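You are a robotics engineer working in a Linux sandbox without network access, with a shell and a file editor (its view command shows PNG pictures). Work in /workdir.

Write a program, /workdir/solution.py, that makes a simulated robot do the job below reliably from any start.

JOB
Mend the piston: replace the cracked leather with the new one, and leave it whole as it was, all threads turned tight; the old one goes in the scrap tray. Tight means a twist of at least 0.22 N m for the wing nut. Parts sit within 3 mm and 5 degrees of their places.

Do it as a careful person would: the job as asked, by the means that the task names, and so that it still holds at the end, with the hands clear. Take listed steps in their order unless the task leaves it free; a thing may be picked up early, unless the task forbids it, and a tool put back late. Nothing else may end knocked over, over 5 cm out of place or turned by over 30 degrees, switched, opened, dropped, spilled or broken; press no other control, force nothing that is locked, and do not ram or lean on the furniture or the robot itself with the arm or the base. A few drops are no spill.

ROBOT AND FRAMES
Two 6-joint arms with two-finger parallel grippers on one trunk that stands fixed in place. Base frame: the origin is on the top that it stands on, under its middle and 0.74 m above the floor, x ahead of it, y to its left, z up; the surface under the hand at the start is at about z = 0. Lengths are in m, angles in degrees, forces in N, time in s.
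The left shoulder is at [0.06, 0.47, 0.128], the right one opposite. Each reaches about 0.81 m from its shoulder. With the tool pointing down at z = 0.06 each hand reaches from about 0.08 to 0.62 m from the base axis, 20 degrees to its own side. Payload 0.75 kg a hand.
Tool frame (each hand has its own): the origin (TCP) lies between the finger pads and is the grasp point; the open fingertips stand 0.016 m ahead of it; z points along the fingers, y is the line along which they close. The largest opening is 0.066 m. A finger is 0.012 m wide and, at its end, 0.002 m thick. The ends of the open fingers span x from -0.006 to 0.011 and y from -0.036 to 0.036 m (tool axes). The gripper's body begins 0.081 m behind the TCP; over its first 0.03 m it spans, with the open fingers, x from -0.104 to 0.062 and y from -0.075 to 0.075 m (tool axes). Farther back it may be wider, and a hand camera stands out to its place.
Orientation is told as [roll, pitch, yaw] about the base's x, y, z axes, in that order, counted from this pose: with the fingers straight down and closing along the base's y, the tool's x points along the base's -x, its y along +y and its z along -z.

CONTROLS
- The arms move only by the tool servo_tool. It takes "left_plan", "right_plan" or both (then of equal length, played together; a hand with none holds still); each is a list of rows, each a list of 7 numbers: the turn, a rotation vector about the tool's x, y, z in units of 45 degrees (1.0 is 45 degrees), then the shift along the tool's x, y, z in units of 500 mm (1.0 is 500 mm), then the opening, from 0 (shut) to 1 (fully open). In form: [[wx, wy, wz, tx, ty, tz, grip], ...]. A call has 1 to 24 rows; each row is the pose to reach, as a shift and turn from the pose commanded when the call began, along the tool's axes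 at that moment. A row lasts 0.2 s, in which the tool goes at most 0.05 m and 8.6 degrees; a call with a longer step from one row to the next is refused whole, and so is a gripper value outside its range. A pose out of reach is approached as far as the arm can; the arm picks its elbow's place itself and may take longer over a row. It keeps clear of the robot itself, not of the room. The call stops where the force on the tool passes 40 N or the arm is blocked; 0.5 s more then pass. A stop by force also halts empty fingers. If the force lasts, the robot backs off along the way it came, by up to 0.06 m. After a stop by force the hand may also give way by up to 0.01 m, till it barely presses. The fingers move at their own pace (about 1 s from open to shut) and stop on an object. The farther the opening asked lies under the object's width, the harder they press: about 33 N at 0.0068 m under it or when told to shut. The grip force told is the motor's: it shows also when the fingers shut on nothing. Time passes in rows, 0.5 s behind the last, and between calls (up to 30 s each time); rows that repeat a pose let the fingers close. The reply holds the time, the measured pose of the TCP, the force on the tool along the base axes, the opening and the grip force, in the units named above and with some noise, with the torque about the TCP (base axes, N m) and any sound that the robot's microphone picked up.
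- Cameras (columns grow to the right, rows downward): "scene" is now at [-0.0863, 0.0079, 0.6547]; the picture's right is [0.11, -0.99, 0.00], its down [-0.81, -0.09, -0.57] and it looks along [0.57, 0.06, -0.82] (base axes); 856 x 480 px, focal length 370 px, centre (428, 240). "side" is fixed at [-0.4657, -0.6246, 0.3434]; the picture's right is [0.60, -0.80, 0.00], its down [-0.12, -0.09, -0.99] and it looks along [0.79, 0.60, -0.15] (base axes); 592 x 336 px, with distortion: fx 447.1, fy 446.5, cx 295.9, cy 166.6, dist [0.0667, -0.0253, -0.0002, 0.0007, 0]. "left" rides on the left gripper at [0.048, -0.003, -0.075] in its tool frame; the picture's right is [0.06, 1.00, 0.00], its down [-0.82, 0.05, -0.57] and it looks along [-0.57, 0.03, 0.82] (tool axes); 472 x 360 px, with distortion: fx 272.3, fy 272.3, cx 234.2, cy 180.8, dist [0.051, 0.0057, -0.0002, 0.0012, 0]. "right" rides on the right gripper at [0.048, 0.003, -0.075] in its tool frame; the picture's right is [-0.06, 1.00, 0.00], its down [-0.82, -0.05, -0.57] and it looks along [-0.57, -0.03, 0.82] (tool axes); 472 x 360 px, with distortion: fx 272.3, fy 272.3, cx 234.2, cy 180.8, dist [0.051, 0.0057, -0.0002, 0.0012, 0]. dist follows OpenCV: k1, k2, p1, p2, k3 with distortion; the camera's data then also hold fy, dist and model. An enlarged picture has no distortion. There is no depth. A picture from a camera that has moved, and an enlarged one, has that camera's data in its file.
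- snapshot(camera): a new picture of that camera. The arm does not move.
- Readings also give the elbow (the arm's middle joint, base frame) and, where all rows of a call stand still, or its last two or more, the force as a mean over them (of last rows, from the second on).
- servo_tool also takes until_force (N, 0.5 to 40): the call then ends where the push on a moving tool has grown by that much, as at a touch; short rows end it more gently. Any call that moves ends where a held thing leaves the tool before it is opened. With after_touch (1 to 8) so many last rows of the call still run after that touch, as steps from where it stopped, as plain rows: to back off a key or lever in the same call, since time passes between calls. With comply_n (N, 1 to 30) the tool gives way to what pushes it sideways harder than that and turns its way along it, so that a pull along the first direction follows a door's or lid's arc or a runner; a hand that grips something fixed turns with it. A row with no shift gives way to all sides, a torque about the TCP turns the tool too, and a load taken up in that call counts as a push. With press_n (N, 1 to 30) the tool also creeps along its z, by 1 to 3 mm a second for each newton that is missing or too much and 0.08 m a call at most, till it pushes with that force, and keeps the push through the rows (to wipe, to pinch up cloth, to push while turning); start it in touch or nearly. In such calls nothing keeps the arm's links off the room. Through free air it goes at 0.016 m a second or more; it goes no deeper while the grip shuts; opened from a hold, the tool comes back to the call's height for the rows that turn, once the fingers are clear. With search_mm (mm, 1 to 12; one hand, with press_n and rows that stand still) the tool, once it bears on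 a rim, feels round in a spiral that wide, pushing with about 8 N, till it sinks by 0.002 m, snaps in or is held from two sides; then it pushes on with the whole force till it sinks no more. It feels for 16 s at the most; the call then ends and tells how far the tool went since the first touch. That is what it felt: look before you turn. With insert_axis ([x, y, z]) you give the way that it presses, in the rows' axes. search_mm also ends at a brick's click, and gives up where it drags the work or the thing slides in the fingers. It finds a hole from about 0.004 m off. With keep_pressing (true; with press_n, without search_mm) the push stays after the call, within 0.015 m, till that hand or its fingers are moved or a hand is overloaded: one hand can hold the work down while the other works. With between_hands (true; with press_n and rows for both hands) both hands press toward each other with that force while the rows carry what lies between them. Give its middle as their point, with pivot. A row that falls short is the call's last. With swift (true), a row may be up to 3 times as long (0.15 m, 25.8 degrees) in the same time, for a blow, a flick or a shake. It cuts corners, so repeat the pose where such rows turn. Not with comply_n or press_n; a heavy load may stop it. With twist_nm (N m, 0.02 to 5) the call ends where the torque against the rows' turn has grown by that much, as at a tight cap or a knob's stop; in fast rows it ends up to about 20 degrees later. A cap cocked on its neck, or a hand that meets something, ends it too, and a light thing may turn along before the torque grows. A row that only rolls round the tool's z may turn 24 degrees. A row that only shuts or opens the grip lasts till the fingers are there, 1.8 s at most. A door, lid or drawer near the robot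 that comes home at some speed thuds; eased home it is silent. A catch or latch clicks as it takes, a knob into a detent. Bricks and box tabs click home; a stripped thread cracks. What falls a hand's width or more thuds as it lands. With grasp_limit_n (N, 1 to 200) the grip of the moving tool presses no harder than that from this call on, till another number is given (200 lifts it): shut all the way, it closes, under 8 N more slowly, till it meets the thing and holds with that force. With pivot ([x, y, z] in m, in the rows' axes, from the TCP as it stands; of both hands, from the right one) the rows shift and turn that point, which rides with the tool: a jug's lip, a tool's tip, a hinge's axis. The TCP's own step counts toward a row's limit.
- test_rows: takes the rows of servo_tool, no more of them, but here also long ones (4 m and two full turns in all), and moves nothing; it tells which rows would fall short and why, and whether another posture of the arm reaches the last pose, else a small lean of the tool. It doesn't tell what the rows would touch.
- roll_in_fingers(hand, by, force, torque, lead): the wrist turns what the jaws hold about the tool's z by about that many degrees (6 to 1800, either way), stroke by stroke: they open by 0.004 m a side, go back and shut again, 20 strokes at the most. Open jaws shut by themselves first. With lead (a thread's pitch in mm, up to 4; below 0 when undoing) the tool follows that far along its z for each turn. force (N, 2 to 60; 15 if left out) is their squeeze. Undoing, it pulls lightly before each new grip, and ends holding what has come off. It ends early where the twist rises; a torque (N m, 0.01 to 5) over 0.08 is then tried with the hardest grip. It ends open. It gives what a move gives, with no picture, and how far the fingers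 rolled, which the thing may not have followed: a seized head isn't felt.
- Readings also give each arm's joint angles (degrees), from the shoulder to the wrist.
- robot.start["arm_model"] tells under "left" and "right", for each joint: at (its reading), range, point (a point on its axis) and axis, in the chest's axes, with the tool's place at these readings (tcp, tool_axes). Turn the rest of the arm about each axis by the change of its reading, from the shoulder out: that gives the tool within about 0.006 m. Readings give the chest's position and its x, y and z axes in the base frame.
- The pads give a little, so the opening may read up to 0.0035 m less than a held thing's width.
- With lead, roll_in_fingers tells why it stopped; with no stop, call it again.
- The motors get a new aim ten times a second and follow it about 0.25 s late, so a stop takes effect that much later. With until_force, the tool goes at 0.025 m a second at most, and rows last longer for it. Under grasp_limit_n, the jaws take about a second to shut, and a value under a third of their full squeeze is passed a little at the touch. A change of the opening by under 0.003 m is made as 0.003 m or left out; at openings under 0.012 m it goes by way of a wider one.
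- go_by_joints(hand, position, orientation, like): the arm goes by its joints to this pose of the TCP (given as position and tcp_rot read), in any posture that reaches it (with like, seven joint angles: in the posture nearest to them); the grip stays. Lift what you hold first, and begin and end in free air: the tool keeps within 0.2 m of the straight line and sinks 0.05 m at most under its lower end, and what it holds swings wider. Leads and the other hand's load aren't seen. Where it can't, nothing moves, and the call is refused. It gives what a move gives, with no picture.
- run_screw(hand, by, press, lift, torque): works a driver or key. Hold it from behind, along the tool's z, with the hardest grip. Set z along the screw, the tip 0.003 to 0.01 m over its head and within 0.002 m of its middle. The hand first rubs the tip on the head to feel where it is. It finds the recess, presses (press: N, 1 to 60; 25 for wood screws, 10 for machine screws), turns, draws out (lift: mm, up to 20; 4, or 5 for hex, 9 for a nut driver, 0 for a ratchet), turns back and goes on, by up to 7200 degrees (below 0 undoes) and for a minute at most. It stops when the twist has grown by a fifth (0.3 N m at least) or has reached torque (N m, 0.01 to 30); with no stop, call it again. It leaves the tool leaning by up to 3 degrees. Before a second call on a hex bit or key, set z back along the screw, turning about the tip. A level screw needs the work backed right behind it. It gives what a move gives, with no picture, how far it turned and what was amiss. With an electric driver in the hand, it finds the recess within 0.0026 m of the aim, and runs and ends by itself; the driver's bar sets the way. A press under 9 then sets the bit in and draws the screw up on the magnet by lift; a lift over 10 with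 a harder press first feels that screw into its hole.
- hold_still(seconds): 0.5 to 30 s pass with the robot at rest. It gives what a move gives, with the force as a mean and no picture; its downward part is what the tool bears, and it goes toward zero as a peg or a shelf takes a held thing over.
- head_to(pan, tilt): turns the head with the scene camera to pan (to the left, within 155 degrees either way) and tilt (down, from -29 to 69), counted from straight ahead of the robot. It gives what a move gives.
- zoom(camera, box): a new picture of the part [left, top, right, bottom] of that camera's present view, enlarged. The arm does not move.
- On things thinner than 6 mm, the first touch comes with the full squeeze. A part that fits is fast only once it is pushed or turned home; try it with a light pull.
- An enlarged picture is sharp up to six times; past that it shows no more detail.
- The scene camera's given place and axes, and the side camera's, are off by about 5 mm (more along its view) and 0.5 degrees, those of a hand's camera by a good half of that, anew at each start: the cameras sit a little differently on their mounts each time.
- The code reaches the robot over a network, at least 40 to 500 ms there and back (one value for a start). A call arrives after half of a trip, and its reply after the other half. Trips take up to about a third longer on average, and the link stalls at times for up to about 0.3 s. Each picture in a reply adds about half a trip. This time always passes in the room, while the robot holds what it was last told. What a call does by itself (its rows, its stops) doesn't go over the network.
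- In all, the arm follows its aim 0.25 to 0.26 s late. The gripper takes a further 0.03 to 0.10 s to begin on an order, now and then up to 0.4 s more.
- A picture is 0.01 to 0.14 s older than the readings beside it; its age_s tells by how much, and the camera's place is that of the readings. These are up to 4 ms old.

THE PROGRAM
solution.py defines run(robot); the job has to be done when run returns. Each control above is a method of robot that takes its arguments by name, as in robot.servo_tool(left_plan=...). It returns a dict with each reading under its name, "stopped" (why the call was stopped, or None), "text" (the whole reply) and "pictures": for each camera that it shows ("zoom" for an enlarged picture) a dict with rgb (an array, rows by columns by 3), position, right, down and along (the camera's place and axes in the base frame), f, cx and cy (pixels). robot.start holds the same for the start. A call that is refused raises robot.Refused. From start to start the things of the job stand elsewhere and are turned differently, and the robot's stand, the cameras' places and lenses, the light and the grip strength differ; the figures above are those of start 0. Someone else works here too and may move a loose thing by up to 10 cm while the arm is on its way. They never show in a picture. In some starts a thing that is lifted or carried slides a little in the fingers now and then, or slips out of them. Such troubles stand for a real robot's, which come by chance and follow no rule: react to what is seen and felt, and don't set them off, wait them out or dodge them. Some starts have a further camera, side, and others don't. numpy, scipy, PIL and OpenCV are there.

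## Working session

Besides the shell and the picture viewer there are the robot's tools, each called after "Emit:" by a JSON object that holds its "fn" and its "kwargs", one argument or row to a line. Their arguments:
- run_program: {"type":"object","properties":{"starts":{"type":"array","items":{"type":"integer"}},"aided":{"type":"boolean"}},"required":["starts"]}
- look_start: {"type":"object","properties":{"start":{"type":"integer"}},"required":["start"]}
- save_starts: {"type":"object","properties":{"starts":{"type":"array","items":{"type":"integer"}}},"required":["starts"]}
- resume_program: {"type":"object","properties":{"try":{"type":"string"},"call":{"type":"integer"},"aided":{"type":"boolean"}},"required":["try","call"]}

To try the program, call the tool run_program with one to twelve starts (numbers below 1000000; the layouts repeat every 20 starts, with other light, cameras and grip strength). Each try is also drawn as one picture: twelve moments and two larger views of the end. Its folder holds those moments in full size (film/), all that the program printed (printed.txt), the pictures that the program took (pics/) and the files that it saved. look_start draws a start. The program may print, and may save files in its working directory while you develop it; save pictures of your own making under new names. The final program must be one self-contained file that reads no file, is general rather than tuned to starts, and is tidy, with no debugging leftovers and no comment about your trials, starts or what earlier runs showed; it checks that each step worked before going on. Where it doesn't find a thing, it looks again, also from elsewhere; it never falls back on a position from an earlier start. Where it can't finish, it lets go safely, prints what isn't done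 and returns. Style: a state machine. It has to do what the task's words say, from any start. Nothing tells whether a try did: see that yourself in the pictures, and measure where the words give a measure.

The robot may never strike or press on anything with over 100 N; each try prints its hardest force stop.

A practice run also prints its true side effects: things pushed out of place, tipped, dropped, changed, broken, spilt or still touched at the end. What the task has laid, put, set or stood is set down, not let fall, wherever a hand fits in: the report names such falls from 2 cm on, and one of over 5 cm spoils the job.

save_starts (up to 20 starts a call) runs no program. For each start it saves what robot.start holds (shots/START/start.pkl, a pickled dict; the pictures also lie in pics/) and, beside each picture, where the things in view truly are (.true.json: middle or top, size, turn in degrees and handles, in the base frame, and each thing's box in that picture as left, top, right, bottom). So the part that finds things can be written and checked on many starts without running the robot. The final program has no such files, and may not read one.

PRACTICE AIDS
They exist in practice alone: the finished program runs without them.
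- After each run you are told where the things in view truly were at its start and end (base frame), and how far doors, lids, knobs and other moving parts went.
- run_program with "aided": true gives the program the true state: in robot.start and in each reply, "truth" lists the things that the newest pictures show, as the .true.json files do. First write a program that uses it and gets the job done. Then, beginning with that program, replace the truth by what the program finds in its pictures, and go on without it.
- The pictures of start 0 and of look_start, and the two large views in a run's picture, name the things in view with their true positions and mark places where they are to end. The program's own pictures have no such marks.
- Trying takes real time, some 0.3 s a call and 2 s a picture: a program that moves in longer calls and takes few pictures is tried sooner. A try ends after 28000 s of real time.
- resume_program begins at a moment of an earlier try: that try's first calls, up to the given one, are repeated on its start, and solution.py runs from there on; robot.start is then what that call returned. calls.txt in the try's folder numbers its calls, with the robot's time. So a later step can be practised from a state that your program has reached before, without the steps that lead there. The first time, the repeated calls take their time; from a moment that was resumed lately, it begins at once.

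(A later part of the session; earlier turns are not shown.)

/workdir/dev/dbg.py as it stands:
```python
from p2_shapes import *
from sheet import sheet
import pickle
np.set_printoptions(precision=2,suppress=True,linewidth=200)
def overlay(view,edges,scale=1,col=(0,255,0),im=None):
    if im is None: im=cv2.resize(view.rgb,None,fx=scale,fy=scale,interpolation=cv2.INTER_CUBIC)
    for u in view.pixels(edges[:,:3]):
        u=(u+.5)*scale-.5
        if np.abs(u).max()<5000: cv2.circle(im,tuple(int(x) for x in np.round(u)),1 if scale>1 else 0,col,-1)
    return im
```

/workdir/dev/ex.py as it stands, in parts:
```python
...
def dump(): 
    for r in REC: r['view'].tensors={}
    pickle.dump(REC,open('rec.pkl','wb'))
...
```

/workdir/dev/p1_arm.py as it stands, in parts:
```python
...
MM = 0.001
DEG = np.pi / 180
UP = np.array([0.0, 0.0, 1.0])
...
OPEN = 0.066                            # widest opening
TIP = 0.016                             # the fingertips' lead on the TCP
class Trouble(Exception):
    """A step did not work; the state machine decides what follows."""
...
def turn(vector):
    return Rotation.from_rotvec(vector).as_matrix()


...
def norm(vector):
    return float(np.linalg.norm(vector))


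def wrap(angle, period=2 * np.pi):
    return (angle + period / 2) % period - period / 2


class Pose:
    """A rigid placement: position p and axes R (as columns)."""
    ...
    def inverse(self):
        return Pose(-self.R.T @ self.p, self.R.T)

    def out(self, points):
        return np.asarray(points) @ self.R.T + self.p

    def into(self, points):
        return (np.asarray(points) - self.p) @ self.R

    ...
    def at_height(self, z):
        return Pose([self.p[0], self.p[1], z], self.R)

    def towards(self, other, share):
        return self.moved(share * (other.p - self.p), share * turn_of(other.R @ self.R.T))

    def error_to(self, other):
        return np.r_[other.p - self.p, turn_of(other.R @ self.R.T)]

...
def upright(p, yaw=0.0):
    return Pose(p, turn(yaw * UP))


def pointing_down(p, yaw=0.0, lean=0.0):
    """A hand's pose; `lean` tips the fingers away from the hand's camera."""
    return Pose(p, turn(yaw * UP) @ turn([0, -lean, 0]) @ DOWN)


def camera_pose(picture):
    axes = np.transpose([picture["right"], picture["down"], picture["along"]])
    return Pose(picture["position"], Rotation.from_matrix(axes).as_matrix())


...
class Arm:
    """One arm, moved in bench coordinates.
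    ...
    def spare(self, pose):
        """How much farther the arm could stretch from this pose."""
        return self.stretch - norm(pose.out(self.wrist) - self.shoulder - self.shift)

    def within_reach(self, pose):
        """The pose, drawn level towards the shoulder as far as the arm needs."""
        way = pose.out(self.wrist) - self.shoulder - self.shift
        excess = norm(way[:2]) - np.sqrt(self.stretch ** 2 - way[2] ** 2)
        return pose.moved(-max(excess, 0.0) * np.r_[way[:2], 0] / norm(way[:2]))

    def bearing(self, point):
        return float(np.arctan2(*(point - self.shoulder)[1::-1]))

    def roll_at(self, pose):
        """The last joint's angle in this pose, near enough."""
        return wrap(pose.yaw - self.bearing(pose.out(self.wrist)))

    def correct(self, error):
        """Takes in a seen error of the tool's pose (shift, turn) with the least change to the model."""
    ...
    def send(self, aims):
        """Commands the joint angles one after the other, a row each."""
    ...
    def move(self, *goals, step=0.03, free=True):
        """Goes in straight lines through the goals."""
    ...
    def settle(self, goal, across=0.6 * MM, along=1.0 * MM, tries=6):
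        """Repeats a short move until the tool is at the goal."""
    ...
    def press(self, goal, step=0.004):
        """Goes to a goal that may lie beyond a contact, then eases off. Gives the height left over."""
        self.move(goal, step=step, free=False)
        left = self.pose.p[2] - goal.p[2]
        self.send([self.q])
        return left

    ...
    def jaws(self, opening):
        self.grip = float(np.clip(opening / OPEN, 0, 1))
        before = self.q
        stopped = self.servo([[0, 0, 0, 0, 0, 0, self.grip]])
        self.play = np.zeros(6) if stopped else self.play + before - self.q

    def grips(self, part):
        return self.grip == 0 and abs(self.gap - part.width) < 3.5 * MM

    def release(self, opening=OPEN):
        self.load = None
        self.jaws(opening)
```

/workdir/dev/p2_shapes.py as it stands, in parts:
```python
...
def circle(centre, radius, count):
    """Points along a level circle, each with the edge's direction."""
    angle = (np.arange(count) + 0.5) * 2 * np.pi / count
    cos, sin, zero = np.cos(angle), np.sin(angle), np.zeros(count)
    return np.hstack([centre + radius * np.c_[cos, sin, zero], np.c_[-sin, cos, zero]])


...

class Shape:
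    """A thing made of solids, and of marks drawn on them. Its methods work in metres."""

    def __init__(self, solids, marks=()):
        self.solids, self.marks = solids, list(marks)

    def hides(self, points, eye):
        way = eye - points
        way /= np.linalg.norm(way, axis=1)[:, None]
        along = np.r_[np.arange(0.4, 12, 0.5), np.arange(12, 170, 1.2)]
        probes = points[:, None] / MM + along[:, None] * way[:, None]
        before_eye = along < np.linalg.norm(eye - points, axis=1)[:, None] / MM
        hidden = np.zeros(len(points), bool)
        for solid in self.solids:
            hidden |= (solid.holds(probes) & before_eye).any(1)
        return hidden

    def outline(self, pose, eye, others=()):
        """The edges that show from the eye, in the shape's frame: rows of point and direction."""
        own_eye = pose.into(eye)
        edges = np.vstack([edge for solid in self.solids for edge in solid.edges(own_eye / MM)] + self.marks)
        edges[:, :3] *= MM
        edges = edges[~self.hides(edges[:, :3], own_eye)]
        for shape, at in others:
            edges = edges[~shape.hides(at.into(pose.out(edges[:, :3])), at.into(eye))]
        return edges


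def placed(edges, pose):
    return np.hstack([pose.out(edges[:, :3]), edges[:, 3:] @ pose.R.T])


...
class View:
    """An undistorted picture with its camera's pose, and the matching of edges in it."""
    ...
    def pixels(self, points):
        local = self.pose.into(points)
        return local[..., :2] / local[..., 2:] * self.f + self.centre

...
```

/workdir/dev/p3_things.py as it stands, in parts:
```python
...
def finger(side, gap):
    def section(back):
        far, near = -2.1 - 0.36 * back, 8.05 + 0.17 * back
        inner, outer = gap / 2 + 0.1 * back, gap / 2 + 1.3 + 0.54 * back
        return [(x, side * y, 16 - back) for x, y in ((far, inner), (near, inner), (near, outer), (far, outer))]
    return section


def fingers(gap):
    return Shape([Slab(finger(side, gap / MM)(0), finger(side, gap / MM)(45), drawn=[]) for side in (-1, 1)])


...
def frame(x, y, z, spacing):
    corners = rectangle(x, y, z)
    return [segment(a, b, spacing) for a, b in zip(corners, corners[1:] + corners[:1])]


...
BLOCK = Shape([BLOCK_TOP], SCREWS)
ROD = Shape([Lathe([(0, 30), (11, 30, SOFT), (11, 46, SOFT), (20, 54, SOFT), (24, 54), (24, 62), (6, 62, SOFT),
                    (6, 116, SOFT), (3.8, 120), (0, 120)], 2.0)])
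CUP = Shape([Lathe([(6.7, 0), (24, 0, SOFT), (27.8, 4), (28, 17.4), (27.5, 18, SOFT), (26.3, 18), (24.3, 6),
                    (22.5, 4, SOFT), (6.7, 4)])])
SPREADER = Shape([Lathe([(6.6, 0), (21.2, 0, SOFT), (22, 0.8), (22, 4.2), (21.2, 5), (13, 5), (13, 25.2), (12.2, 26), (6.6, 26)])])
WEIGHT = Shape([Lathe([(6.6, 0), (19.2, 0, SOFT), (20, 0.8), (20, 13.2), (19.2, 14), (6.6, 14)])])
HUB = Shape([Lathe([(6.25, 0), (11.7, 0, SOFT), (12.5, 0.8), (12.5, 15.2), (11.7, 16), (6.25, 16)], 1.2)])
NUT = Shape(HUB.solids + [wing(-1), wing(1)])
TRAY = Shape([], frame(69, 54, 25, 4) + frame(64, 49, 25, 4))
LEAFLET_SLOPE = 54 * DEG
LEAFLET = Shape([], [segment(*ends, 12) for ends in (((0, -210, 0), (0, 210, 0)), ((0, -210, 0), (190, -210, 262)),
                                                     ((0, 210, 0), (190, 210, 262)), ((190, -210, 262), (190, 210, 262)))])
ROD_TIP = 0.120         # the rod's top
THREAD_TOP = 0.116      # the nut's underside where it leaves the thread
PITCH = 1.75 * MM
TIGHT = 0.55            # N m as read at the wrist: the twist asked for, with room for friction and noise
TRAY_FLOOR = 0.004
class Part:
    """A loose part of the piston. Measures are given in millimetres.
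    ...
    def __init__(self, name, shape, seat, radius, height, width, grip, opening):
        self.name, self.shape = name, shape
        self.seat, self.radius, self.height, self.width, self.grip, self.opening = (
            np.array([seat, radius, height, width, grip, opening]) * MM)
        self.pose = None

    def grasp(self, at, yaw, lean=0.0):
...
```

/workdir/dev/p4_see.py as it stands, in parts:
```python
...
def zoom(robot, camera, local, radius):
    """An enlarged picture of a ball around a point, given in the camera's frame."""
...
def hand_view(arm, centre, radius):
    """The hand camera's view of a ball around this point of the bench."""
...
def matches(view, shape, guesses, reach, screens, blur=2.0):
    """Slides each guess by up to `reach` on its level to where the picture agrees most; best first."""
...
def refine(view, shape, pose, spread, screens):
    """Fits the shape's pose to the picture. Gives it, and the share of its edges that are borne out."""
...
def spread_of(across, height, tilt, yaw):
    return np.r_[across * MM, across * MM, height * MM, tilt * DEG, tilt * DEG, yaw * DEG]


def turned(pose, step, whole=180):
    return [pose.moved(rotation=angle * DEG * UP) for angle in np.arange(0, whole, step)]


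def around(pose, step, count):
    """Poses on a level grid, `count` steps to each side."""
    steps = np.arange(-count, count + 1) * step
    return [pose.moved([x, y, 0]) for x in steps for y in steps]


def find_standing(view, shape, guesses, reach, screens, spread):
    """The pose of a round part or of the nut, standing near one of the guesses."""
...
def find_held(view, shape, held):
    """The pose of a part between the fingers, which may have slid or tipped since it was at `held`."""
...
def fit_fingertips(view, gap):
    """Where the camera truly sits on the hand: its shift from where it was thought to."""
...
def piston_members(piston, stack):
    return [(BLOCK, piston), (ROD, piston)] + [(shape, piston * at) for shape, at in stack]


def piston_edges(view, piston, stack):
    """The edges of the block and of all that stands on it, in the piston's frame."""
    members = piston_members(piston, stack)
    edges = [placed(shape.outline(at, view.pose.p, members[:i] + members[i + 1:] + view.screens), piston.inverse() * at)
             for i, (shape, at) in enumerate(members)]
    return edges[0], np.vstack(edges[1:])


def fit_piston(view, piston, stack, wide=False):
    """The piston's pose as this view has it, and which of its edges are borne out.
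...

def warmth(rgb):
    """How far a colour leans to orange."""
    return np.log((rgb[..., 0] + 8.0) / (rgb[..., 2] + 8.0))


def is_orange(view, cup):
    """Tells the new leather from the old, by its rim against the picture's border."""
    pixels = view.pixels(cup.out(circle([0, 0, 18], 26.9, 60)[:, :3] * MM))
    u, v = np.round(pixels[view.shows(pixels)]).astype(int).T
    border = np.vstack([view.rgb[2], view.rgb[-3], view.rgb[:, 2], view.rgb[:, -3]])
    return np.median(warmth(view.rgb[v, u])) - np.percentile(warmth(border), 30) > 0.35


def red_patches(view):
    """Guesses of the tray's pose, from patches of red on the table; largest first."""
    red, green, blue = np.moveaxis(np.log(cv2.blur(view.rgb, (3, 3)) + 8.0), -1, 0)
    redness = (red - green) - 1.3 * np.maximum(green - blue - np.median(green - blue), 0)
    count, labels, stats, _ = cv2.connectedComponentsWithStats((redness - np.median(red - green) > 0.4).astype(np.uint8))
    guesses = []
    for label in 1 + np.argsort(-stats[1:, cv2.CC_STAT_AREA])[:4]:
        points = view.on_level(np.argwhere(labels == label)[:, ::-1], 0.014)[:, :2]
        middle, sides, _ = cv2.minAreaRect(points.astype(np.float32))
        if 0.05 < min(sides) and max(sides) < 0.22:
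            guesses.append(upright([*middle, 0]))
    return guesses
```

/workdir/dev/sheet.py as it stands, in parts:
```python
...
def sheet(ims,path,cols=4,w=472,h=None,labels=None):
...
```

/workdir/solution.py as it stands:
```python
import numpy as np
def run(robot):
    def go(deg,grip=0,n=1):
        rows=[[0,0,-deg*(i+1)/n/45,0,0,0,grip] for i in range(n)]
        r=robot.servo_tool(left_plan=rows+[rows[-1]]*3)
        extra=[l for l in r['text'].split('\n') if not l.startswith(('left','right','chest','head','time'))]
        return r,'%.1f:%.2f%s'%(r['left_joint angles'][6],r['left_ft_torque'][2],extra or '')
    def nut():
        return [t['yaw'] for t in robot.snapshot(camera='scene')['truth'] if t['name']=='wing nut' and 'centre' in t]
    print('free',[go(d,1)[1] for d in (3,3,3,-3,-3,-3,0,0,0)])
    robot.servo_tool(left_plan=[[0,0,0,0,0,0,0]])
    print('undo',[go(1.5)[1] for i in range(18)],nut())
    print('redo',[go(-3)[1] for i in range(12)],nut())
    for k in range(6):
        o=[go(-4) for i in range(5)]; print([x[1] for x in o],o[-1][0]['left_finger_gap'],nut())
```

View /workdir/pics/a.png

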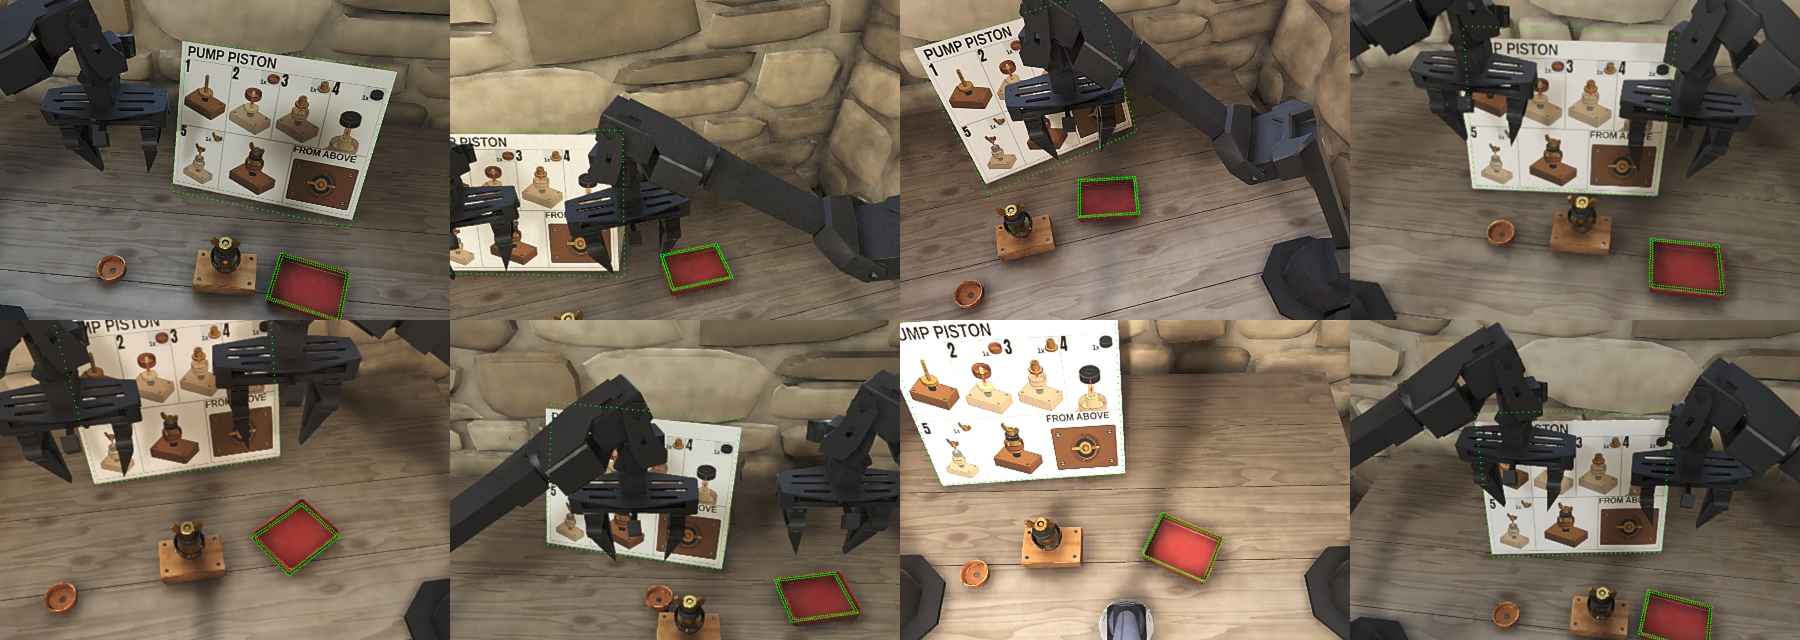

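```bash
cd /workdir/dev; python3 - <<'E'
s=open('p4_see.py').read()
a=s.index('def is_orange'); b=s.index('def red_patches')
s=s[:a]+'''def is_orange(view, cup):
    """Tells the new leather from the old, by its rim against what lies around it."""
    def colours(radius, z):
        u, v = np.clip(np.round(view.pixels(cup.out(circle([0, 0, z], radius, 60)[:, :3] * MM))), 0, view.size - 1).astype(int).T
        return warmth(view.rgb[v, u])
    return np.median(colours(26.9, 18)) - np.percentile(colours(45, 0), 25) > 0.35


'''+s[b:]
open('p4_see.py','w').write(s)
E
cat > p5_bench.py <<'E'
from p4_see import *


# ---------------------------------------------------------------- the bench

HOVER = 0.045           # how far over a grasp the hand waits and looks
OVER_ROD = 0.17         # the hand's height for looking at the piston


class Obstacle:
    """A box with rounded corners, or a cylinder, that reaches from below up to `top`."""

    def __init__(self, pose, top, radius=0.0, half=(0.0, 0.0)):
        self.pose, self.top, self.radius, self.half = pose, top, radius, np.array(half)

    def distance(self, points):
        local = self.pose.into(points)
        beside = np.linalg.norm(np.maximum(np.abs(local[..., :2]) - self.half, 0), axis=-1) - self.radius
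        above = local[..., 2] - self.top
        return np.where((beside > 0) & (above > 0), np.hypot(beside, above), np.maximum(beside, above))


def hull(arm, gap):
    """Points on the outside of the hand and of its load, in the tool's frame."""
    points = [(x, y, z) for x in np.linspace(-104, 62, 15) for y in np.linspace(-75, 75, 14) for z in (-81, -111)]
    points += [corner for side in (-1, 1) for back in range(0, 61, 10) for corner in finger(side, gap / MM)(back)]
    points = np.array(points) * MM
    if arm.load:
        points = np.vstack([points] + [arm.held.out(circle([0, 0, 0], r, 12)[:, :3]) for r in (arm.load.radius, 6 * MM)])
    return points


def table_grid(step, near=0.05, far=0.56, side=0.45):
    return [upright([x, y, 0]) for x in np.arange(near, far, step) for y in np.arange(-side, side + step / 2, step)]


class Bench:
    """Where things are, and where a hand can go among them."""

    def __init__(self, shoulders):
        self.old = Part("cracked leather", CUP, 62, 28, 18, 55, 5, 66)
        self.new = Part("new leather", CUP, 62, 28, 18, 55, 5, 66)
        self.spreader = Part("spreader", SPREADER, 66, 22, 26, 25.3, 12, 38)
        self.weight = Part("weight", WEIGHT, 92, 20, 14, 39.2, 3, 60)
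        self.nut = Part("wing nut", NUT, 106, 27, 28, 23.2, 3.5, 66)
        self.mended = [self.new, self.spreader, self.weight, self.nut]
        self.parts = [self.old] + self.mended
        self.stack = [self.old, self.spreader, self.weight, self.nut]
        self.nut_height = self.nut.seat
        self.piston = self.tray = self.leaflet = None
        self.robot = [Obstacle(upright([x, 0, 0]), top, radius)
                      for x, top, radius in ((0, 0.075, 0.05), (0, 0.14, 0.035), (-0.03, 0.25, 0.03))]
        self.robot += [Obstacle(upright([*shoulder[:2], 0]), top, radius)
                       for shoulder in shoulders for top, radius in ((0.02, 0.12), (0.085, 0.072), (0.17, 0.05))]

    def on_rod(self, z):
        return self.piston.moved(z * UP)

    def stacked(self, stack=None, nut_height=None):
        """The stack's shapes with their poses on the piston; the nut counts by its hub."""
        return [(HUB, upright((nut_height or self.nut_height) * UP)) if part is self.nut else (part.shape, upright(part.seat * UP))
                for part in (self.stack if stack is None else stack)]

    def in_tray(self, pose):
        return pose is not None and np.all(np.abs(self.tray.into(pose.p)) < [0.05, 0.035, 0.012])

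    def obstacles(self, but=None):
        things = list(self.robot)
        if self.piston:
            things += [Obstacle(self.piston, 0.031, half=(0.04, 0.06)), Obstacle(self.piston, 0.062, 0.024),
                       Obstacle(self.piston, ROD_TIP, 0.006)]
            things += [Obstacle(self.piston, part.seat + part.height + 0.01 * (part is self.nut), part.radius) for part in self.stack]
        if self.tray:
            things += [Obstacle(self.tray * Pose([*at, 0]), 0.025, half=half) for side in (-1, 1)
                       for at, half in (((side * 0.067, 0), (0.003, 0.055)), ((0, side * 0.052), (0.07, 0.003)))]
        if self.leaflet:
            things.append(Obstacle(self.leaflet * Pose([0.095, 0, 0.131], turn([0, -LEAFLET_SLOPE, 0])), 0.005, half=(0.165, 0.215)))
        return things + [Obstacle(part.pose, part.height, part.radius) for part in self.parts if part.pose and part is not but]

    def clearance(self, points, but=None):
        """The least distance to any obstacle, taken over the points' last axis."""
        return np.min([thing.distance(points).min(-1) for thing in self.obstacles(but)], axis=0)

    def stance(self, arm, hands, gap, but=None):
        """Of these poses of the hand, the best one that it can come down to, or None."""
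        points, best = hull(arm, gap), (0.0, None)
        for hand in hands:
            above, roll = hand.moved(HOVER * UP), abs(arm.roll_at(hand))
            if min(arm.spare(hand), arm.spare(above)) < 0 or roll > 155 * DEG:
                continue
            clear = self.clearance(np.vstack([hand.out(points), hand.towards(above, 0.5).out(points), above.out(points)]), but)
            merit = 1 + min(clear, 0.022) - 0.0015 * roll ** 2 - 0.025 * hand.lean
            if clear > 3 * MM and merit > best[0]:
                best = (merit, hand)
        return best[1]

    def stance_to_take(self, arm, part, at, leans=(0, 10, 18, 26)):
        yaws = at.yaw + np.array([-90, 90]) * DEG if part is self.nut else np.arange(0, 360, 15) * DEG
        hands = [part.grasp(at, yaw, lean * DEG) for yaw in yaws for lean in leans]
        return self.stance(arm, hands, min(OPEN, part.width + 0.026), part)

    def stance_to_put(self, arm, places):
        hands = [at * arm.held.inverse() for place in places for at in turned(place, 15, 360)]
        return self.stance(arm, hands, min(OPEN, arm.load.width + 0.016), arm.load)

    def free_spot(self, arm, taker):
        """The hand's pose for setting its load down where the taker can pick it up again."""
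        part, spots = arm.load, table_grid(0.015, near=0.09, far=0.48, side=0.36)
        centres = np.array([spot.p for spot in spots])
        room = self.clearance(centres[:, None] + 0.012 * UP, part) - part.radius
        room[np.all(np.abs(self.tray.into(centres)[:, :2]) < [0.07, 0.055], axis=1)] = 0
        aside = centres - self.piston.p
        sight_line = np.r_[self.piston.p[:2] + [0.09, 0], 0]
        behind = (aside @ sight_line > 0) & (np.abs(np.cross(aside, sight_line)[:, 2]) < 0.06 * norm(sight_line))
        reaches = np.array([np.linalg.norm((centres - one.shoulder)[:, :2], axis=1) for one in (arm, taker)])
        cost = (np.linalg.norm(aside, axis=1) * 0.5 + 3 * np.maximum(0.05 - room, 0) + 0.05 * behind
                + 2 * np.maximum(reaches - 0.53, 0).sum(0) + 2 * np.maximum(0.27 - reaches, 0).sum(0))
        usable = np.flatnonzero((room > 0.018) & (reaches.max(0) < 0.67))
        for index in usable[np.argsort(cost[usable])][:80]:
            hand = self.stance_to_put(arm, [spots[index]])
            if hand and self.stance_to_take(taker, part, upright(centres[index], (hand * arm.held).yaw)):
                return hand
        raise Trouble(f"there is no free place for the {part.name}")

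    def travel(self, arm, goal, but=None):
        """Takes the hand to the goal, no higher than it has to go to keep clear of things."""
        start, points = arm.pose, hull(arm, arm.gap)
        rolls = [arm.roll_at(start) + 2 * np.pi * round((arm.q[5] - arm.roll_at(start)) / (2 * np.pi)), arm.roll_at(goal)]
        swing = rolls[1] - rolls[0] + wrap(arm.bearing(goal.out(arm.wrist)) - arm.bearing(start.out(arm.wrist)))
        length = norm((goal.p - start.p)[:2])
        shares = np.linspace(0, 1, int(max(length / 0.025, abs(swing) / (7 * DEG))) + 2)
        unswung = Pose(goal.p, turn(-swing * UP) @ goal.R)
        way = [start.towards(unswung, share).moved(rotation=share * swing * UP) for share in shares]
        heights = []
        for pose in way:
            options = [arm.within_reach(pose.at_height(z)) for z in np.arange(pose.p[2], max(0.22, pose.p[2] + MM), 0.008)]
            clear = self.clearance(np.array([option.out(points) for option in options]), but)
            heights.append(options[np.argmax(np.minimum(clear, 0.014))].p[2])
        fall = np.abs(shares[:, None] - shares) * length
        heights = np.max(np.array(heights) - 1.2 * np.maximum(fall - 0.026, 0), axis=1)
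        arm.move(*[arm.within_reach(pose.at_height(z)) for pose, z in zip(way, heights)], goal)
E
cat > p6_job.py <<'E'
from p5_bench import *


# ---------------------------------------------------------------- looking the bench over

class Lookout:
    """Finds things with the head's camera and enters them on the bench."""

    def __init__(self, robot, bench):
        self.robot, self.bench = robot, bench
        self.fix = Pose()       # from where the camera is told to be to where it is
        self.aim = self.whole = None

    def face(self, pan, tilt):
        if self.aim != (pan, tilt):
            self.robot.head_to(pan=pan, tilt=tilt)
            self.aim = (pan, tilt)
        self.whole = self.view_of(self.robot.snapshot(camera="scene")["pictures"]["scene"])

    def view_of(self, picture):
        view = View(picture, self.fix * camera_pose(picture))
        view.screens = piston_members(self.bench.piston, self.bench.stacked()) if self.bench.piston else []
        return view

    def close_up(self, centre, radius):
        return self.view_of(zoom(self.robot, "scene", self.whole.pose.into(centre), radius))

    def survey(self, carried):
        """Looks for everything that is not in a hand, from other sides too if something is missing."""
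        bench = self.bench
        wanted = None
        for pan, tilt in ((0, 55), (32, 50), (-32, 50), (0, 67)):
            self.face(pan, tilt)
            if wanted is None and (bench.piston or self.find_piston()):
                self.read_stack(carried)
                wanted = [part for part in bench.parts if part not in bench.stack + carried]
                bench.tray = bench.leaflet = None
            if wanted is not None:
                bench.tray = bench.tray or self.find_tray()
                bench.leaflet = bench.leaflet or self.find_leaflet()
                wanted = self.find_parts(wanted)
                if bench.tray and not wanted:
                    return
        missing = ["piston"] if wanted is None else [part.name for part in wanted] + ["scrap tray"] * (not bench.tray)
        raise Trouble("not found: " + ", ".join(missing))

    def find_piston(self):
        bench, wide = self.bench, self.close_up([0.27, 0, 0.03], 0.26)
        round_parts = Shape([Raised(solid, at.p[2] / MM) for shape, at in [(ROD, Pose())] + bench.stacked() for solid in shape.solids])
        for _, guess in matches(wide, round_parts, table_grid(0.06, near=0.1, far=0.5, side=0.36), 0.04, [], 1.5)[:4]:
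            view = self.close_up(guess.p + 0.05 * UP, 0.085)
            for _, block in matches(view, BLOCK, turned(guess.moved(rotation=-90 * DEG * UP), 3), 0.012, [(round_parts, guess)])[:1]:
                seen, borne = fit_piston(view, block, bench.stacked(), wide=True)
                if borne.mean() > 0.5:
                    bench.piston = upright([*seen.p[:2], 0], seen.yaw)
                    self.fix = Pose(bench.piston.p - seen.p) * self.fix
                    self.face(*self.aim)
                    return True
        return False

    def read_stack(self, carried):
        """Settles whether a part that went missing is on the rod."""
        bench = self.bench
        lost = [part for part in bench.parts if part not in bench.stack + carried and not part.pose and part.handled]
        if lost:
            view = self.close_up(bench.on_rod(0.08).p, 0.07)
            view.screens = []
            options = [(bench.stack + extra, height) for extra in [[]] + [[part] for part in lost]
                       for height in (NUT_HEIGHTS if bench.nut in bench.stack + extra else [bench.nut_height])]
            bench.stack, bench.nut_height = max(options, key=lambda option: support(fit_piston(view, bench.piston, bench.stacked(*option))[1]))
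            self.face(*self.aim)

    def find_tray(self):
        for guess in red_patches(self.whole):
            view = self.close_up(guess.p, 0.11)
            for _, pose in matches(view, TRAY, turned(guess, 3), 0.03, view.screens)[:1]:
                pose, borne = refine(view, TRAY, pose, spread_of(10, 1, 0.3, 5), view.screens)
                if borne > 0.35:
                    return upright([*pose.p[:2], 0], pose.yaw)
        return None

    def find_leaflet(self):
        guesses = [pose.moved(rotation=yaw * DEG * UP) for pose in table_grid(0.1, near=0.25, far=0.7) for yaw in range(-45, 46, 3)]
        for score, pose in matches(self.whole, LEAFLET, guesses, 0.07, [])[:1]:
            if score > 0.4:
                return refine(self.whole, LEAFLET, pose, spread_of(20, 1, 0.2, 3), [])[0]
        return None

    def find_parts(self, wanted):
        """Finds these parts, first where they last stood. Gives those that are still missing."""
        missing = [part for part in wanted if not (part.pose and self.confirm(part, part.pose))]
        for part in missing:
            part.pose = None
        wide = self.close_up([0.25, 0.25 * np.tan(self.aim[0] * DEG), 0], 0.26) if missing else None
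        for part in missing:
            found = matches(wide, HUB if part.shape is NUT else part.shape, table_grid(0.06), 0.04, wide.screens, 1.2)
            tried = [other.pose for other in self.bench.parts if other.pose]
            for _, guess in found:
                if len(tried) < 8 and all(norm((guess.p - pose.p)[:2]) > 0.025 for pose in tried):
                    tried.append(guess)
                    if self.confirm(part, guess):
                        break
        return [part for part in missing if not part.pose]

    def confirm(self, part, guess):
        view = self.close_up(guess.p + 0.01 * UP, 0.05)
        pose, borne = find_standing(view, part.shape, [guess], 0.015, view.screens, spread_of(10, 1.5, 1, 5))
        if borne < 0.5 or (part.shape is CUP and is_orange(view, pose) != (part is self.bench.new)):
            return False
        part.pose = upright(pose.p, pose.yaw)
        return True


# ---------------------------------------------------------------- the job

class Job:
    """The state machine. Each state is a method that gives the next state, or None at the end."""

    MAX_TROUBLES = 14

    def __init__(self, robot):
        self.left, self.right = self.arms = [Arm(robot, side) for side in ("left", "right")]
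        self.bench = Bench([arm.shoulder for arm in self.arms])
        self.lookout = Lookout(robot, self.bench)
        self.tight = False
        self.troubles = 0

    def run(self):
        state = self.survey
        while state:
            try:
                state = state()
            except (Trouble, self.left.robot.Refused) as trouble:
                print("Trouble:", trouble)
                self.troubles += 1
                if state == self.give_up:
                    break
                state = self.recover if self.troubles <= self.MAX_TROUBLES else self.give_up
        print("Not done: " + "; ".join(self.undone()) if self.undone() else "The piston is mended.")

    def undone(self):
        bench = self.bench
        items = [f"the {part.name} is not on the piston" for part in bench.mended if part not in bench.stack]
        items += ["the cracked leather is not in the tray"] * (not (bench.tray and bench.in_tray(bench.old.pose)))
        return items + ["the wing nut is not tight"] * (not self.tight)

    # states

    def survey(self):
        for arm in self.arms:
            self.rest(arm)
        self.lookout.survey([arm.load for arm in self.arms if arm.load])
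        return self.decide

    def decide(self):
        bench = self.bench
        if any(arm.load for arm in self.arms):
            return self.deliver
        if bench.stack != bench.mended[:len(bench.stack)]:
            return self.unscrew if bench.stack[-1] is bench.nut else self.take_off
        if bench.stack != bench.mended or not bench.in_tray(bench.old.pose):
            return self.fetch
        return self.inspect if self.tight else self.tighten

    def deliver(self):
        bench, arm = self.bench, self.carrier()
        if arm.load is bench.old:
            return self.scrap if bench.stance_to_put(arm, self.tray_places()) else self.park
        due = bench.stack + [arm.load] == bench.mended[:len(bench.stack) + 1]
        return self.fit if due and arm is self.left else self.park

    def unscrew(self):
        bench, arm = self.bench, self.left
        self.tight = False
        self.grip_nut(-60 * DEG)
        for stroke in range(24):
            angle = 90 * DEG - arm.q[5]
            arm.roll(angle, PITCH * angle / (2 * np.pi))
            bench.nut_height += PITCH * angle / (2 * np.pi)
            if bench.nut_height > THREAD_TOP + 0.25 * MM and self.nut_lifts():
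                self.lift_off(bench.nut)
                return self.deliver
            self.regrip_nut(-np.pi, look=stroke == 0)
        raise Trouble("the wing nut does not come off")

    def take_off(self):
        bench, arm = self.bench, self.left
        part = bench.stack[-1]
        grasp = part.grasp(bench.on_rod(part.seat), self.yaw_at_piston())
        self.over_piston(grasp.yaw)
        arm.jaws(part.opening)
        self.reach(arm, grasp.at_height(ROD_TIP + TIP + 0.004))
        self.reach(arm, grasp)
        self.close_on(arm, part)
        self.lift_off(part)
        return self.deliver

    def park(self):
        bench, arm = self.bench, self.carrier()
        part = arm.load
        self.look_in_hand(arm)
        taker = self.left if part is not bench.old else self.right if arm is self.left else self.left
        self.set_down(arm, bench.free_spot(arm, taker))
        return self.decide

    def scrap(self):
        bench, arm = self.bench, self.carrier()
        self.look_in_hand(arm)
        hand = bench.stance_to_put(arm, self.tray_places())
        if not hand:
            raise Trouble("the tray is out of reach")
        place = bench.tray.inverse() * hand
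        bench.travel(arm, arm.within_reach(hand.moved(0.09 * UP)))
        view = hand_view(arm, bench.tray.p, 0.12)
        guesses = [bench.tray.moved(z * MM * UP, yaw * DEG * UP) for z in (-6, 0, 6) for yaw in (-4, -2, 0, 2, 4)]
        fits = [refine(view, TRAY, pose, spread_of(10, 5, 1, 3), view.screens) for _, pose in matches(view, TRAY, guesses, 0.025, view.screens)[:3]]
        tray, borne = max(fits, key=lambda fit: fit[1], default=(None, 0.0))
        if borne < 0.35:
            raise Trouble("the tray is not where it was")
        arm.shift += bench.tray.p - tray.p
        self.set_down(arm, bench.tray * place)
        return self.survey

    def fetch(self):
        bench = self.bench
        part = bench.old if not bench.in_tray(bench.old.pose) else bench.mended[len(bench.stack)]
        arms = self.arms[::-1] if part is bench.old and bench.tray.p[1] < 0.05 else self.arms
        arm = next((arm for arm in arms if bench.stance_to_take(arm, part, part.pose)), None)
        if not arm:
            raise Trouble(f"no hand can get at the {part.name}")
        self.make_ready(arm)
        arm.jaws(min(OPEN, part.width + 0.026))
        grasp = self.home_in(arm, part)
        self.reach(arm, grasp.moved((part.height - part.grip + 0.004) * UP), across=1.2 * MM)
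        self.reach(arm, grasp, across=1.5 * MM)
        self.close_on(arm, part)
        self.take(arm, part, part.pose)
        arm.move(arm.within_reach(arm.pose.moved(HOVER * UP)))
        self.look_in_hand(arm)
        return self.deliver

    def fit(self):
        bench, arm = self.bench, self.left
        part = arm.load
        seat = THREAD_TOP if part is bench.nut else part.seat
        at = self.lined_up(part)
        for nudge in ((0, 0), (0, 0), (2, 0), (-2, 0), (0, 2), (0, -2)):
            self.aim_at_rod(at)
            hand = at.moved([*np.array(nudge) * MM, 0]) * arm.held.inverse()
            self.reach(arm, hand.moved((ROD_TIP + 0.005) * UP), across=0.5 * MM)
            arm.press(hand.moved((ROD_TIP - 0.011) * UP))
            if (arm.pose * arm.held).p[2] < ROD_TIP - (1.7 if part is bench.nut else 5) * MM:
                break
            arm.move(arm.pose.moved(0.014 * UP), step=0.01)
        else:
            raise Trouble(f"the {part.name} does not go on the rod")
        if part is bench.nut:
            arm.load, bench.nut_height = None, THREAD_TOP
            bench.stack.append(part)
            return self.screw_down
        for _ in range(3):
            if arm.press(hand.moved((seat - 0.004) * UP), step=0.007) < 0.0065:
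                break
        else:
            raise Trouble(f"the {part.name} sticks on the rod")
        arm.release(part.opening)
        bench.stack.append(part)
        arm.move(arm.pose.at_height(ROD_TIP + TIP + 0.012), step=0.015)
        self.over_piston(arm.pose.yaw)
        return self.decide

    def tighten(self):
        self.grip_nut(60 * DEG)
        return self.screw_down

    def screw_down(self):
        bench, arm = self.bench, self.left
        for stroke in range(26):
            before = arm.q[5]
            angle = -90 * DEG - before
            near = bench.nut_height < bench.nut.seat + PITCH
            stopped = arm.roll(angle, PITCH * angle / (2 * np.pi), (11 if near else 22) * DEG, twist_nm=0.2)
            bench.nut_height = max(bench.nut.seat, bench.nut_height + PITCH * (arm.q[5] - before) / (2 * np.pi))
            if stopped or arm.torque[2] > 0.25:
                return self.pull_tight
            self.regrip_nut(np.pi, look=stroke in (1, 13, 19))
        raise Trouble("the wing nut does not seat")

    def pull_tight(self):
        arm, readings = self.left, [0.0]
        while arm.q[5] > -165 * DEG and min(readings[-2:]) < TIGHT:
            arm.roll(0.0 if readings[-1] >= TIGHT else -2.5 * DEG, rest=2)
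            readings.append(arm.torque[2])
        self.tight = min(readings[-2:]) >= TIGHT
        arm.send([arm.q])
        arm.release()
        arm.move(arm.within_reach(arm.pose.at_height(OVER_ROD)), step=0.015)
        if not self.tight:
            raise Trouble("the wing nut is not tight yet")
        return self.decide

    def inspect(self):
        bench = self.bench
        self.over_piston(self.yaw_at_piston())
        if self.see_nut().p[2] > bench.nut.seat + 2 * MM:
            print("The wing nut is tight before it is down.")
            self.troubles += 1
            return self.unscrew if self.troubles <= self.MAX_TROUBLES else self.give_up
        self.survey()
        return self.decide if self.undone() else None

    def recover(self):
        """Gets both hands free and clear of things; a part that is still held stays in the hand."""
        for arm in self.arms:
            if arm.grip == 0:
                arm.jaws(0)
                if not (arm.load and arm.grips(arm.load)):
                    arm.release(min(OPEN, arm.gap + 0.012) if arm.gap > 0.01 else 0.03)
            self.withdraw(arm)
        return self.survey

    def give_up(self):
        for arm in self.arms:
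            self.withdraw(arm)
            if arm.load and arm.grips(arm.load):
                self.set_down(arm, self.bench.free_spot(arm, arm))
            arm.release()
            self.rest(arm)

    # getting about

    def carrier(self):
        return self.left if self.left.load else self.right

    def rest(self, arm):
        home = pointing_down([arm.shoulder[0] + 0.24, arm.shoulder[1], 0.22])
        if norm(arm.pose.p - home.p) > 0.02:
            self.withdraw(arm)
            if not self.bench.piston and arm.pose.p[0] > home.p[0]:
                home = home.at_height(arm.pose.p[2])
            self.bench.travel(arm, home.at_height(max(home.p[2], 0.3 * (not self.bench.piston))))

    def withdraw(self, arm):
        """Rises straight up, off the rod or from among the things on the table."""
        pose, piston = arm.pose, self.bench.piston
        on_rod = piston and norm((pose.p - piston.p)[:2]) < 0.03
        height = ROD_TIP + TIP + 0.025 if on_rod else 0.065
        if pose.p[2] < height - 0.005:
            arm.move(arm.within_reach(pose.at_height(height)), step=0.012, free=False)

    def make_ready(self, arm):
        """Sends the other arm out of the way and, the first time, calibrates this one."""
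        self.rest(self.right if arm is self.left else self.left)
        if not arm.calibrated:
            self.calibrate(arm)

    def reach(self, arm, goal, across=0.8 * MM):
        arm.move(goal, step=0.015)
        arm.settle(goal, across)
        if norm(arm.pose.p - goal.p) > 3.5 * MM:
            raise Trouble(f"the {arm.side} hand does not get to its place")

    def yaw_at_piston(self):
        return self.left.bearing(self.bench.piston.p) + 60 * DEG

    def over_piston(self, yaw):
        arm = self.left
        self.make_ready(arm)
        self.bench.travel(arm, arm.within_reach(pointing_down(self.bench.on_rod(OVER_ROD).p, yaw)))
        if arm.grip < 1:
            arm.jaws(OPEN)
        self.sight(arm)

    # looking with the hands' cameras

    def calibrate(self, arm):
        """Learns how the camera sits on the hand, and how the hand truly stands to the piston."""
        piston = self.bench.piston
        arm.jaws(OPEN)
        for back, height in ((0.05, 0.21), (0.09, 0.2), (0.02, 0.22)):
            yaw = arm.bearing(piston.p)
            self.bench.travel(arm, arm.within_reach(pointing_down(upright(piston.p, yaw).out([-back, 0, height]), yaw)))
            arm.mount = arm.read_mount
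            shift, borne = fit_fingertips(hand_view(arm, arm.pose.out([0, 0, 0.01]), 0.034), arm.gap)
            if borne > 0.5:
                arm.mount = arm.mount.moved(shift)
            if self.try_sight(arm, wide=True) and borne > 0.5:
                break
        else:
            raise Trouble(f"the {arm.side} hand's camera does not show the piston")
        self.sight(arm)
        if arm is self.left:
            self.centre_camera(arm)
        arm.calibrated = True

    def centre_camera(self, arm):
        """Two sights with only the wrist turned between them tell where its axis lies for the camera."""
        piston = self.bench.piston
        self.bench.travel(arm, arm.within_reach(pointing_down(self.bench.on_rod(OVER_ROD).p, arm.bearing(piston.p) + 75 * DEG)))
        self.sight(arm)
        first = arm.pose.R
        arm.roll(-150 * DEG)
        error = self.sight(arm)
        slip = np.linalg.lstsq((arm.pose.R - first)[:2, :2], np.c_[error[:2], error[3:5]], rcond=None)[0]
        offset = Pose([*slip[:, 0], 0], turn([*slip[:, 1], 0]))
        arm.mount = offset * arm.mount
        arm.correct(arm.pose.error_to(arm.pose * offset.inverse()))

    def try_sight(self, arm, wide=False):
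        """Corrects the arm by a look at the piston. Gives the error that was found, or None."""
        bench = self.bench
        view = hand_view(arm, bench.on_rod(0.06).p, 0.11 if wide else 0.075)
        seen, borne = fit_piston(view, bench.piston, bench.stacked(), wide)
        if len(borne) < 60 or borne.mean() < 0.5:
            return None
        error = view.hand.error_to(bench.piston * seen.inverse() * view.hand)
        arm.correct(error)
        return list(error)

    def sight(self, arm):
        error = self.try_sight(arm) or (self.try_sight(arm, wide=True) and self.try_sight(arm))
        if not error:
            raise Trouble("the piston does not look as it should")
        return np.array(error)

    def see_nut(self):
        """The nut's pose on the rod."""
        bench, arm = self.bench, self.left
        view = hand_view(arm, bench.on_rod(0.125).p, 0.036)
        guesses = [pose for z in NUT_HEIGHTS for pose in turned(bench.on_rod(z), 6)]
        fits = [refine(view, NUT, pose, spread_of(0.7, 3, 0.5, 5), view.screens)
                for _, pose in matches(view, NUT, guesses, 1.5 * MM, view.screens)[:3]]
        pose, borne = max(fits, key=lambda fit: fit[1])
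        if borne < 0.4:
            raise Trouble("the wing nut is not seen on the rod")
        bench.nut_height = float(np.clip(pose.p[2], bench.nut.seat, THREAD_TOP))
        return pose

    def look_in_hand(self, arm):
        view = hand_view(arm, (arm.pose * arm.held).out([0, 0, arm.load.height * 0.6]), arm.load.radius + 0.011)
        held, borne = find_held(view, arm.load.shape, arm.held)
        if borne > 0.4:
            arm.held = held
        return borne > 0.4

    def home_in(self, arm, part):
        """Comes over a part on the table, following it by sight. Gives the pose for the grasp."""
        bench = self.bench
        for _ in range(4):
            grasp = bench.stance_to_take(arm, part, part.pose)
            if not grasp:
                raise Trouble(f"the {arm.side} hand cannot get at the {part.name}")
            bench.travel(arm, grasp.moved(HOVER * UP), part)
            view = hand_view(arm, part.pose.p + 0.01 * UP, 0.055)
            pose, borne = find_standing(view, part.shape, around(part.pose, 0.018, 1), 0.011, view.screens, spread_of(10, 3, 1, 5))
            if borne < 0.5:
                raise Trouble(f"the {part.name} is not where it was")
            moved = norm(pose.p - part.pose.p) > 0.008 or (part is bench.nut and abs(wrap(pose.yaw - part.pose.yaw, np.pi)) > 15 * DEG)
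            grasp = grasp.moved(pose.p - part.pose.p, wrap(pose.yaw - part.pose.yaw, np.pi) * UP * (part is bench.nut))
            part.pose = upright(pose.p, pose.yaw)
            if not moved:
                return grasp
        raise Trouble(f"the {part.name} does not keep still")

    def lined_up(self, part):
        """How the held part is to stand over the rod, so that the arm has it easy."""
        bench, arm = self.bench, self.left
        wish = 90 * DEG if part is bench.nut else 60 * DEG

        def cost(at):
            hand = at.moved(0.13 * UP) * arm.held.inverse()
            return abs(arm.roll_at(hand) - wish) + 200 * max(0.0, 0.002 - arm.spare(hand))
        return min(turned(bench.piston, 5, 360), key=cost)

    def aim_at_rod(self, at):
        """Looks past the held part at the rod, and at the part in the fingers."""
        arm = self.left
        hand = at.moved((ROD_TIP + 0.014) * UP) * arm.held.inverse()
        ahead = upright([0, 0, 0], hand.yaw).out([arm.load.radius + 0.008, 0, 0])
        self.bench.travel(arm, arm.within_reach(hand.moved(ahead)))
        if not self.look_in_hand(arm):
            raise Trouble(f"the {arm.load.name} is not seen in the hand")
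        self.try_sight(arm)
        arm.move(at.moved((ROD_TIP + 0.012) * UP) * arm.held.inverse())

    # handling

    def close_on(self, arm, part):
        arm.jaws(0)
        part.handled = True
        if not arm.grips(part):
            raise Trouble(f"the fingers have not got the {part.name}")

    def take(self, arm, part, at):
        arm.load, arm.held, part.pose = part, arm.pose.inverse() * at, None
        arm.held.p[1] = 0.0

    def lift_off(self, part):
        bench, arm = self.bench, self.left
        at = bench.on_rod(part.seat)
        if part is bench.nut:
            at = upright(arm.pose.p - (part.grip + TIP) * UP, arm.pose.yaw + 90 * DEG)
        self.take(arm, part, at)
        bench.stack.remove(part)
        arm.move(pointing_down(bench.on_rod(ROD_TIP + 0.014 + part.grip + TIP).p, arm.pose.yaw), step=0.01)

    def set_down(self, arm, hand):
        """Puts the load on the table or in the tray, where it would be with the hand at this pose."""
        part, place = arm.load, hand * arm.held
        self.bench.travel(arm, hand.moved(HOVER * UP))
        self.look_in_hand(arm)
        place = upright(place.p, place.yaw)
        hand = place * arm.held.inverse()
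        self.reach(arm, hand.moved(0.008 * UP), across=2 * MM)
        for depth in (0.004, 0.008, 0.012):
            if arm.press(hand.moved(-depth * UP)) > 2.2 * MM:
                break
        else:
            raise Trouble(f"nothing takes the {part.name}'s weight")
        at = arm.pose * arm.held
        arm.release(min(OPEN, part.width + 0.016))
        part.pose = upright([*at.p[:2], place.p[2]], at.yaw)
        arm.move(arm.within_reach(arm.pose.moved(HOVER * UP)))

    def tray_places(self):
        return [self.bench.tray * Pose([x, 0, TRAY_FLOOR]) for x in (0, -0.012, 0.012)]

    def nut_grasp(self, yaw):
        return self.bench.nut.grasp(self.bench.on_rod(min(self.bench.nut_height, THREAD_TOP)), yaw)

    def grip_nut(self, roll):
        """Takes the nut by its hub, between the wings, with the wrist about at this angle."""
        bench, arm = self.bench, self.left
        wish = arm.bearing(bench.piston.p) + roll
        self.over_piston(wish)
        yaw = wish + wrap(self.see_nut().yaw + 90 * DEG - wish, np.pi)
        bench.travel(arm, arm.within_reach(pointing_down(bench.on_rod(OVER_ROD).p, yaw)))
        self.reach(arm, self.nut_grasp(yaw))
        self.close_on(arm, bench.nut)

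    def regrip_nut(self, back, look):
        arm = self.left
        arm.jaws(OPEN)
        arm.roll(back)
        yaw = arm.pose.yaw
        if look:
            yaw += wrap(self.see_nut().yaw + 90 * DEG - yaw, np.pi)
        arm.settle(self.nut_grasp(yaw), 1.2 * MM, 1.2 * MM)
        self.close_on(arm, self.bench.nut)

    def nut_lifts(self):
        """A light pull tells whether the nut is off its thread."""
        arm = self.left
        start = arm.pose
        arm.press(start.moved(0.006 * UP))
        return arm.pose.p[2] - start.p[2] > 3 * MM and arm.grips(self.bench.nut)


def run(robot):
    Job(robot).run()
E
python3 - <<'E'
s=open('p2_shapes.py').read()
s=s.replace('''class Shape:
''','''class Raised:
    """A solid, lifted by so many millimetres."""

    def __init__(self, solid, height):
        self.solid, self.lift = solid, height * UP

    def edges(self, eye):
        return [edge + np.r_[self.lift, 0, 0, 0] for edge in self.solid.edges(eye - self.lift)]

    def holds(self, p):
        return self.solid.holds(p - self.lift)


class Shape:
''')
open('p2_shapes.py','w').write(s)
s=open('p3_things.py').read()
s=s.replace("        self.pose = None\n","        self.pose = None        # where it stands, while it is neither on the rod nor in a hand\n        self.handled = False\n")
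s=s.replace("PITCH = 1.75","NUT_HEIGHTS = (0.106, 0.1093, 0.1127, 0.116)\nPITCH = 1.75")
open('p3_things.py','w').write(s)
s=open('p4_see.py').read()
s=s.replace('''def warmth(''','''def support(borne):
    """How strongly a picture speaks for a set of edges."""
    return int(borne.sum()) - int((~borne).sum())


def warmth(''')
open('p4_see.py','w').write(s)
E
cat > build.py <<'E'
import re,sys,glob
parts=sorted(glob.glob('/workdir/dev/p[1-9]_*.py'))
head=open('/workdir/dev/head.txt').read()
s=head+'\n\n'.join(re.sub(r'^from p\d_\w+ import \*\n+','',open(p).read()).rstrip()+'\n' for p in parts)
if len(sys.argv)>1: s+='\n\n'+open('/workdir/dev/tail.py').read()
open('/workdir/solution.py','w').write(s); print(len(s.splitlines()),'lines')
E
cat > head.txt <<'E'
"""Mends the pump piston.

The left hand unscrews the wing nut and parks it, the weight and the spreader on the table.
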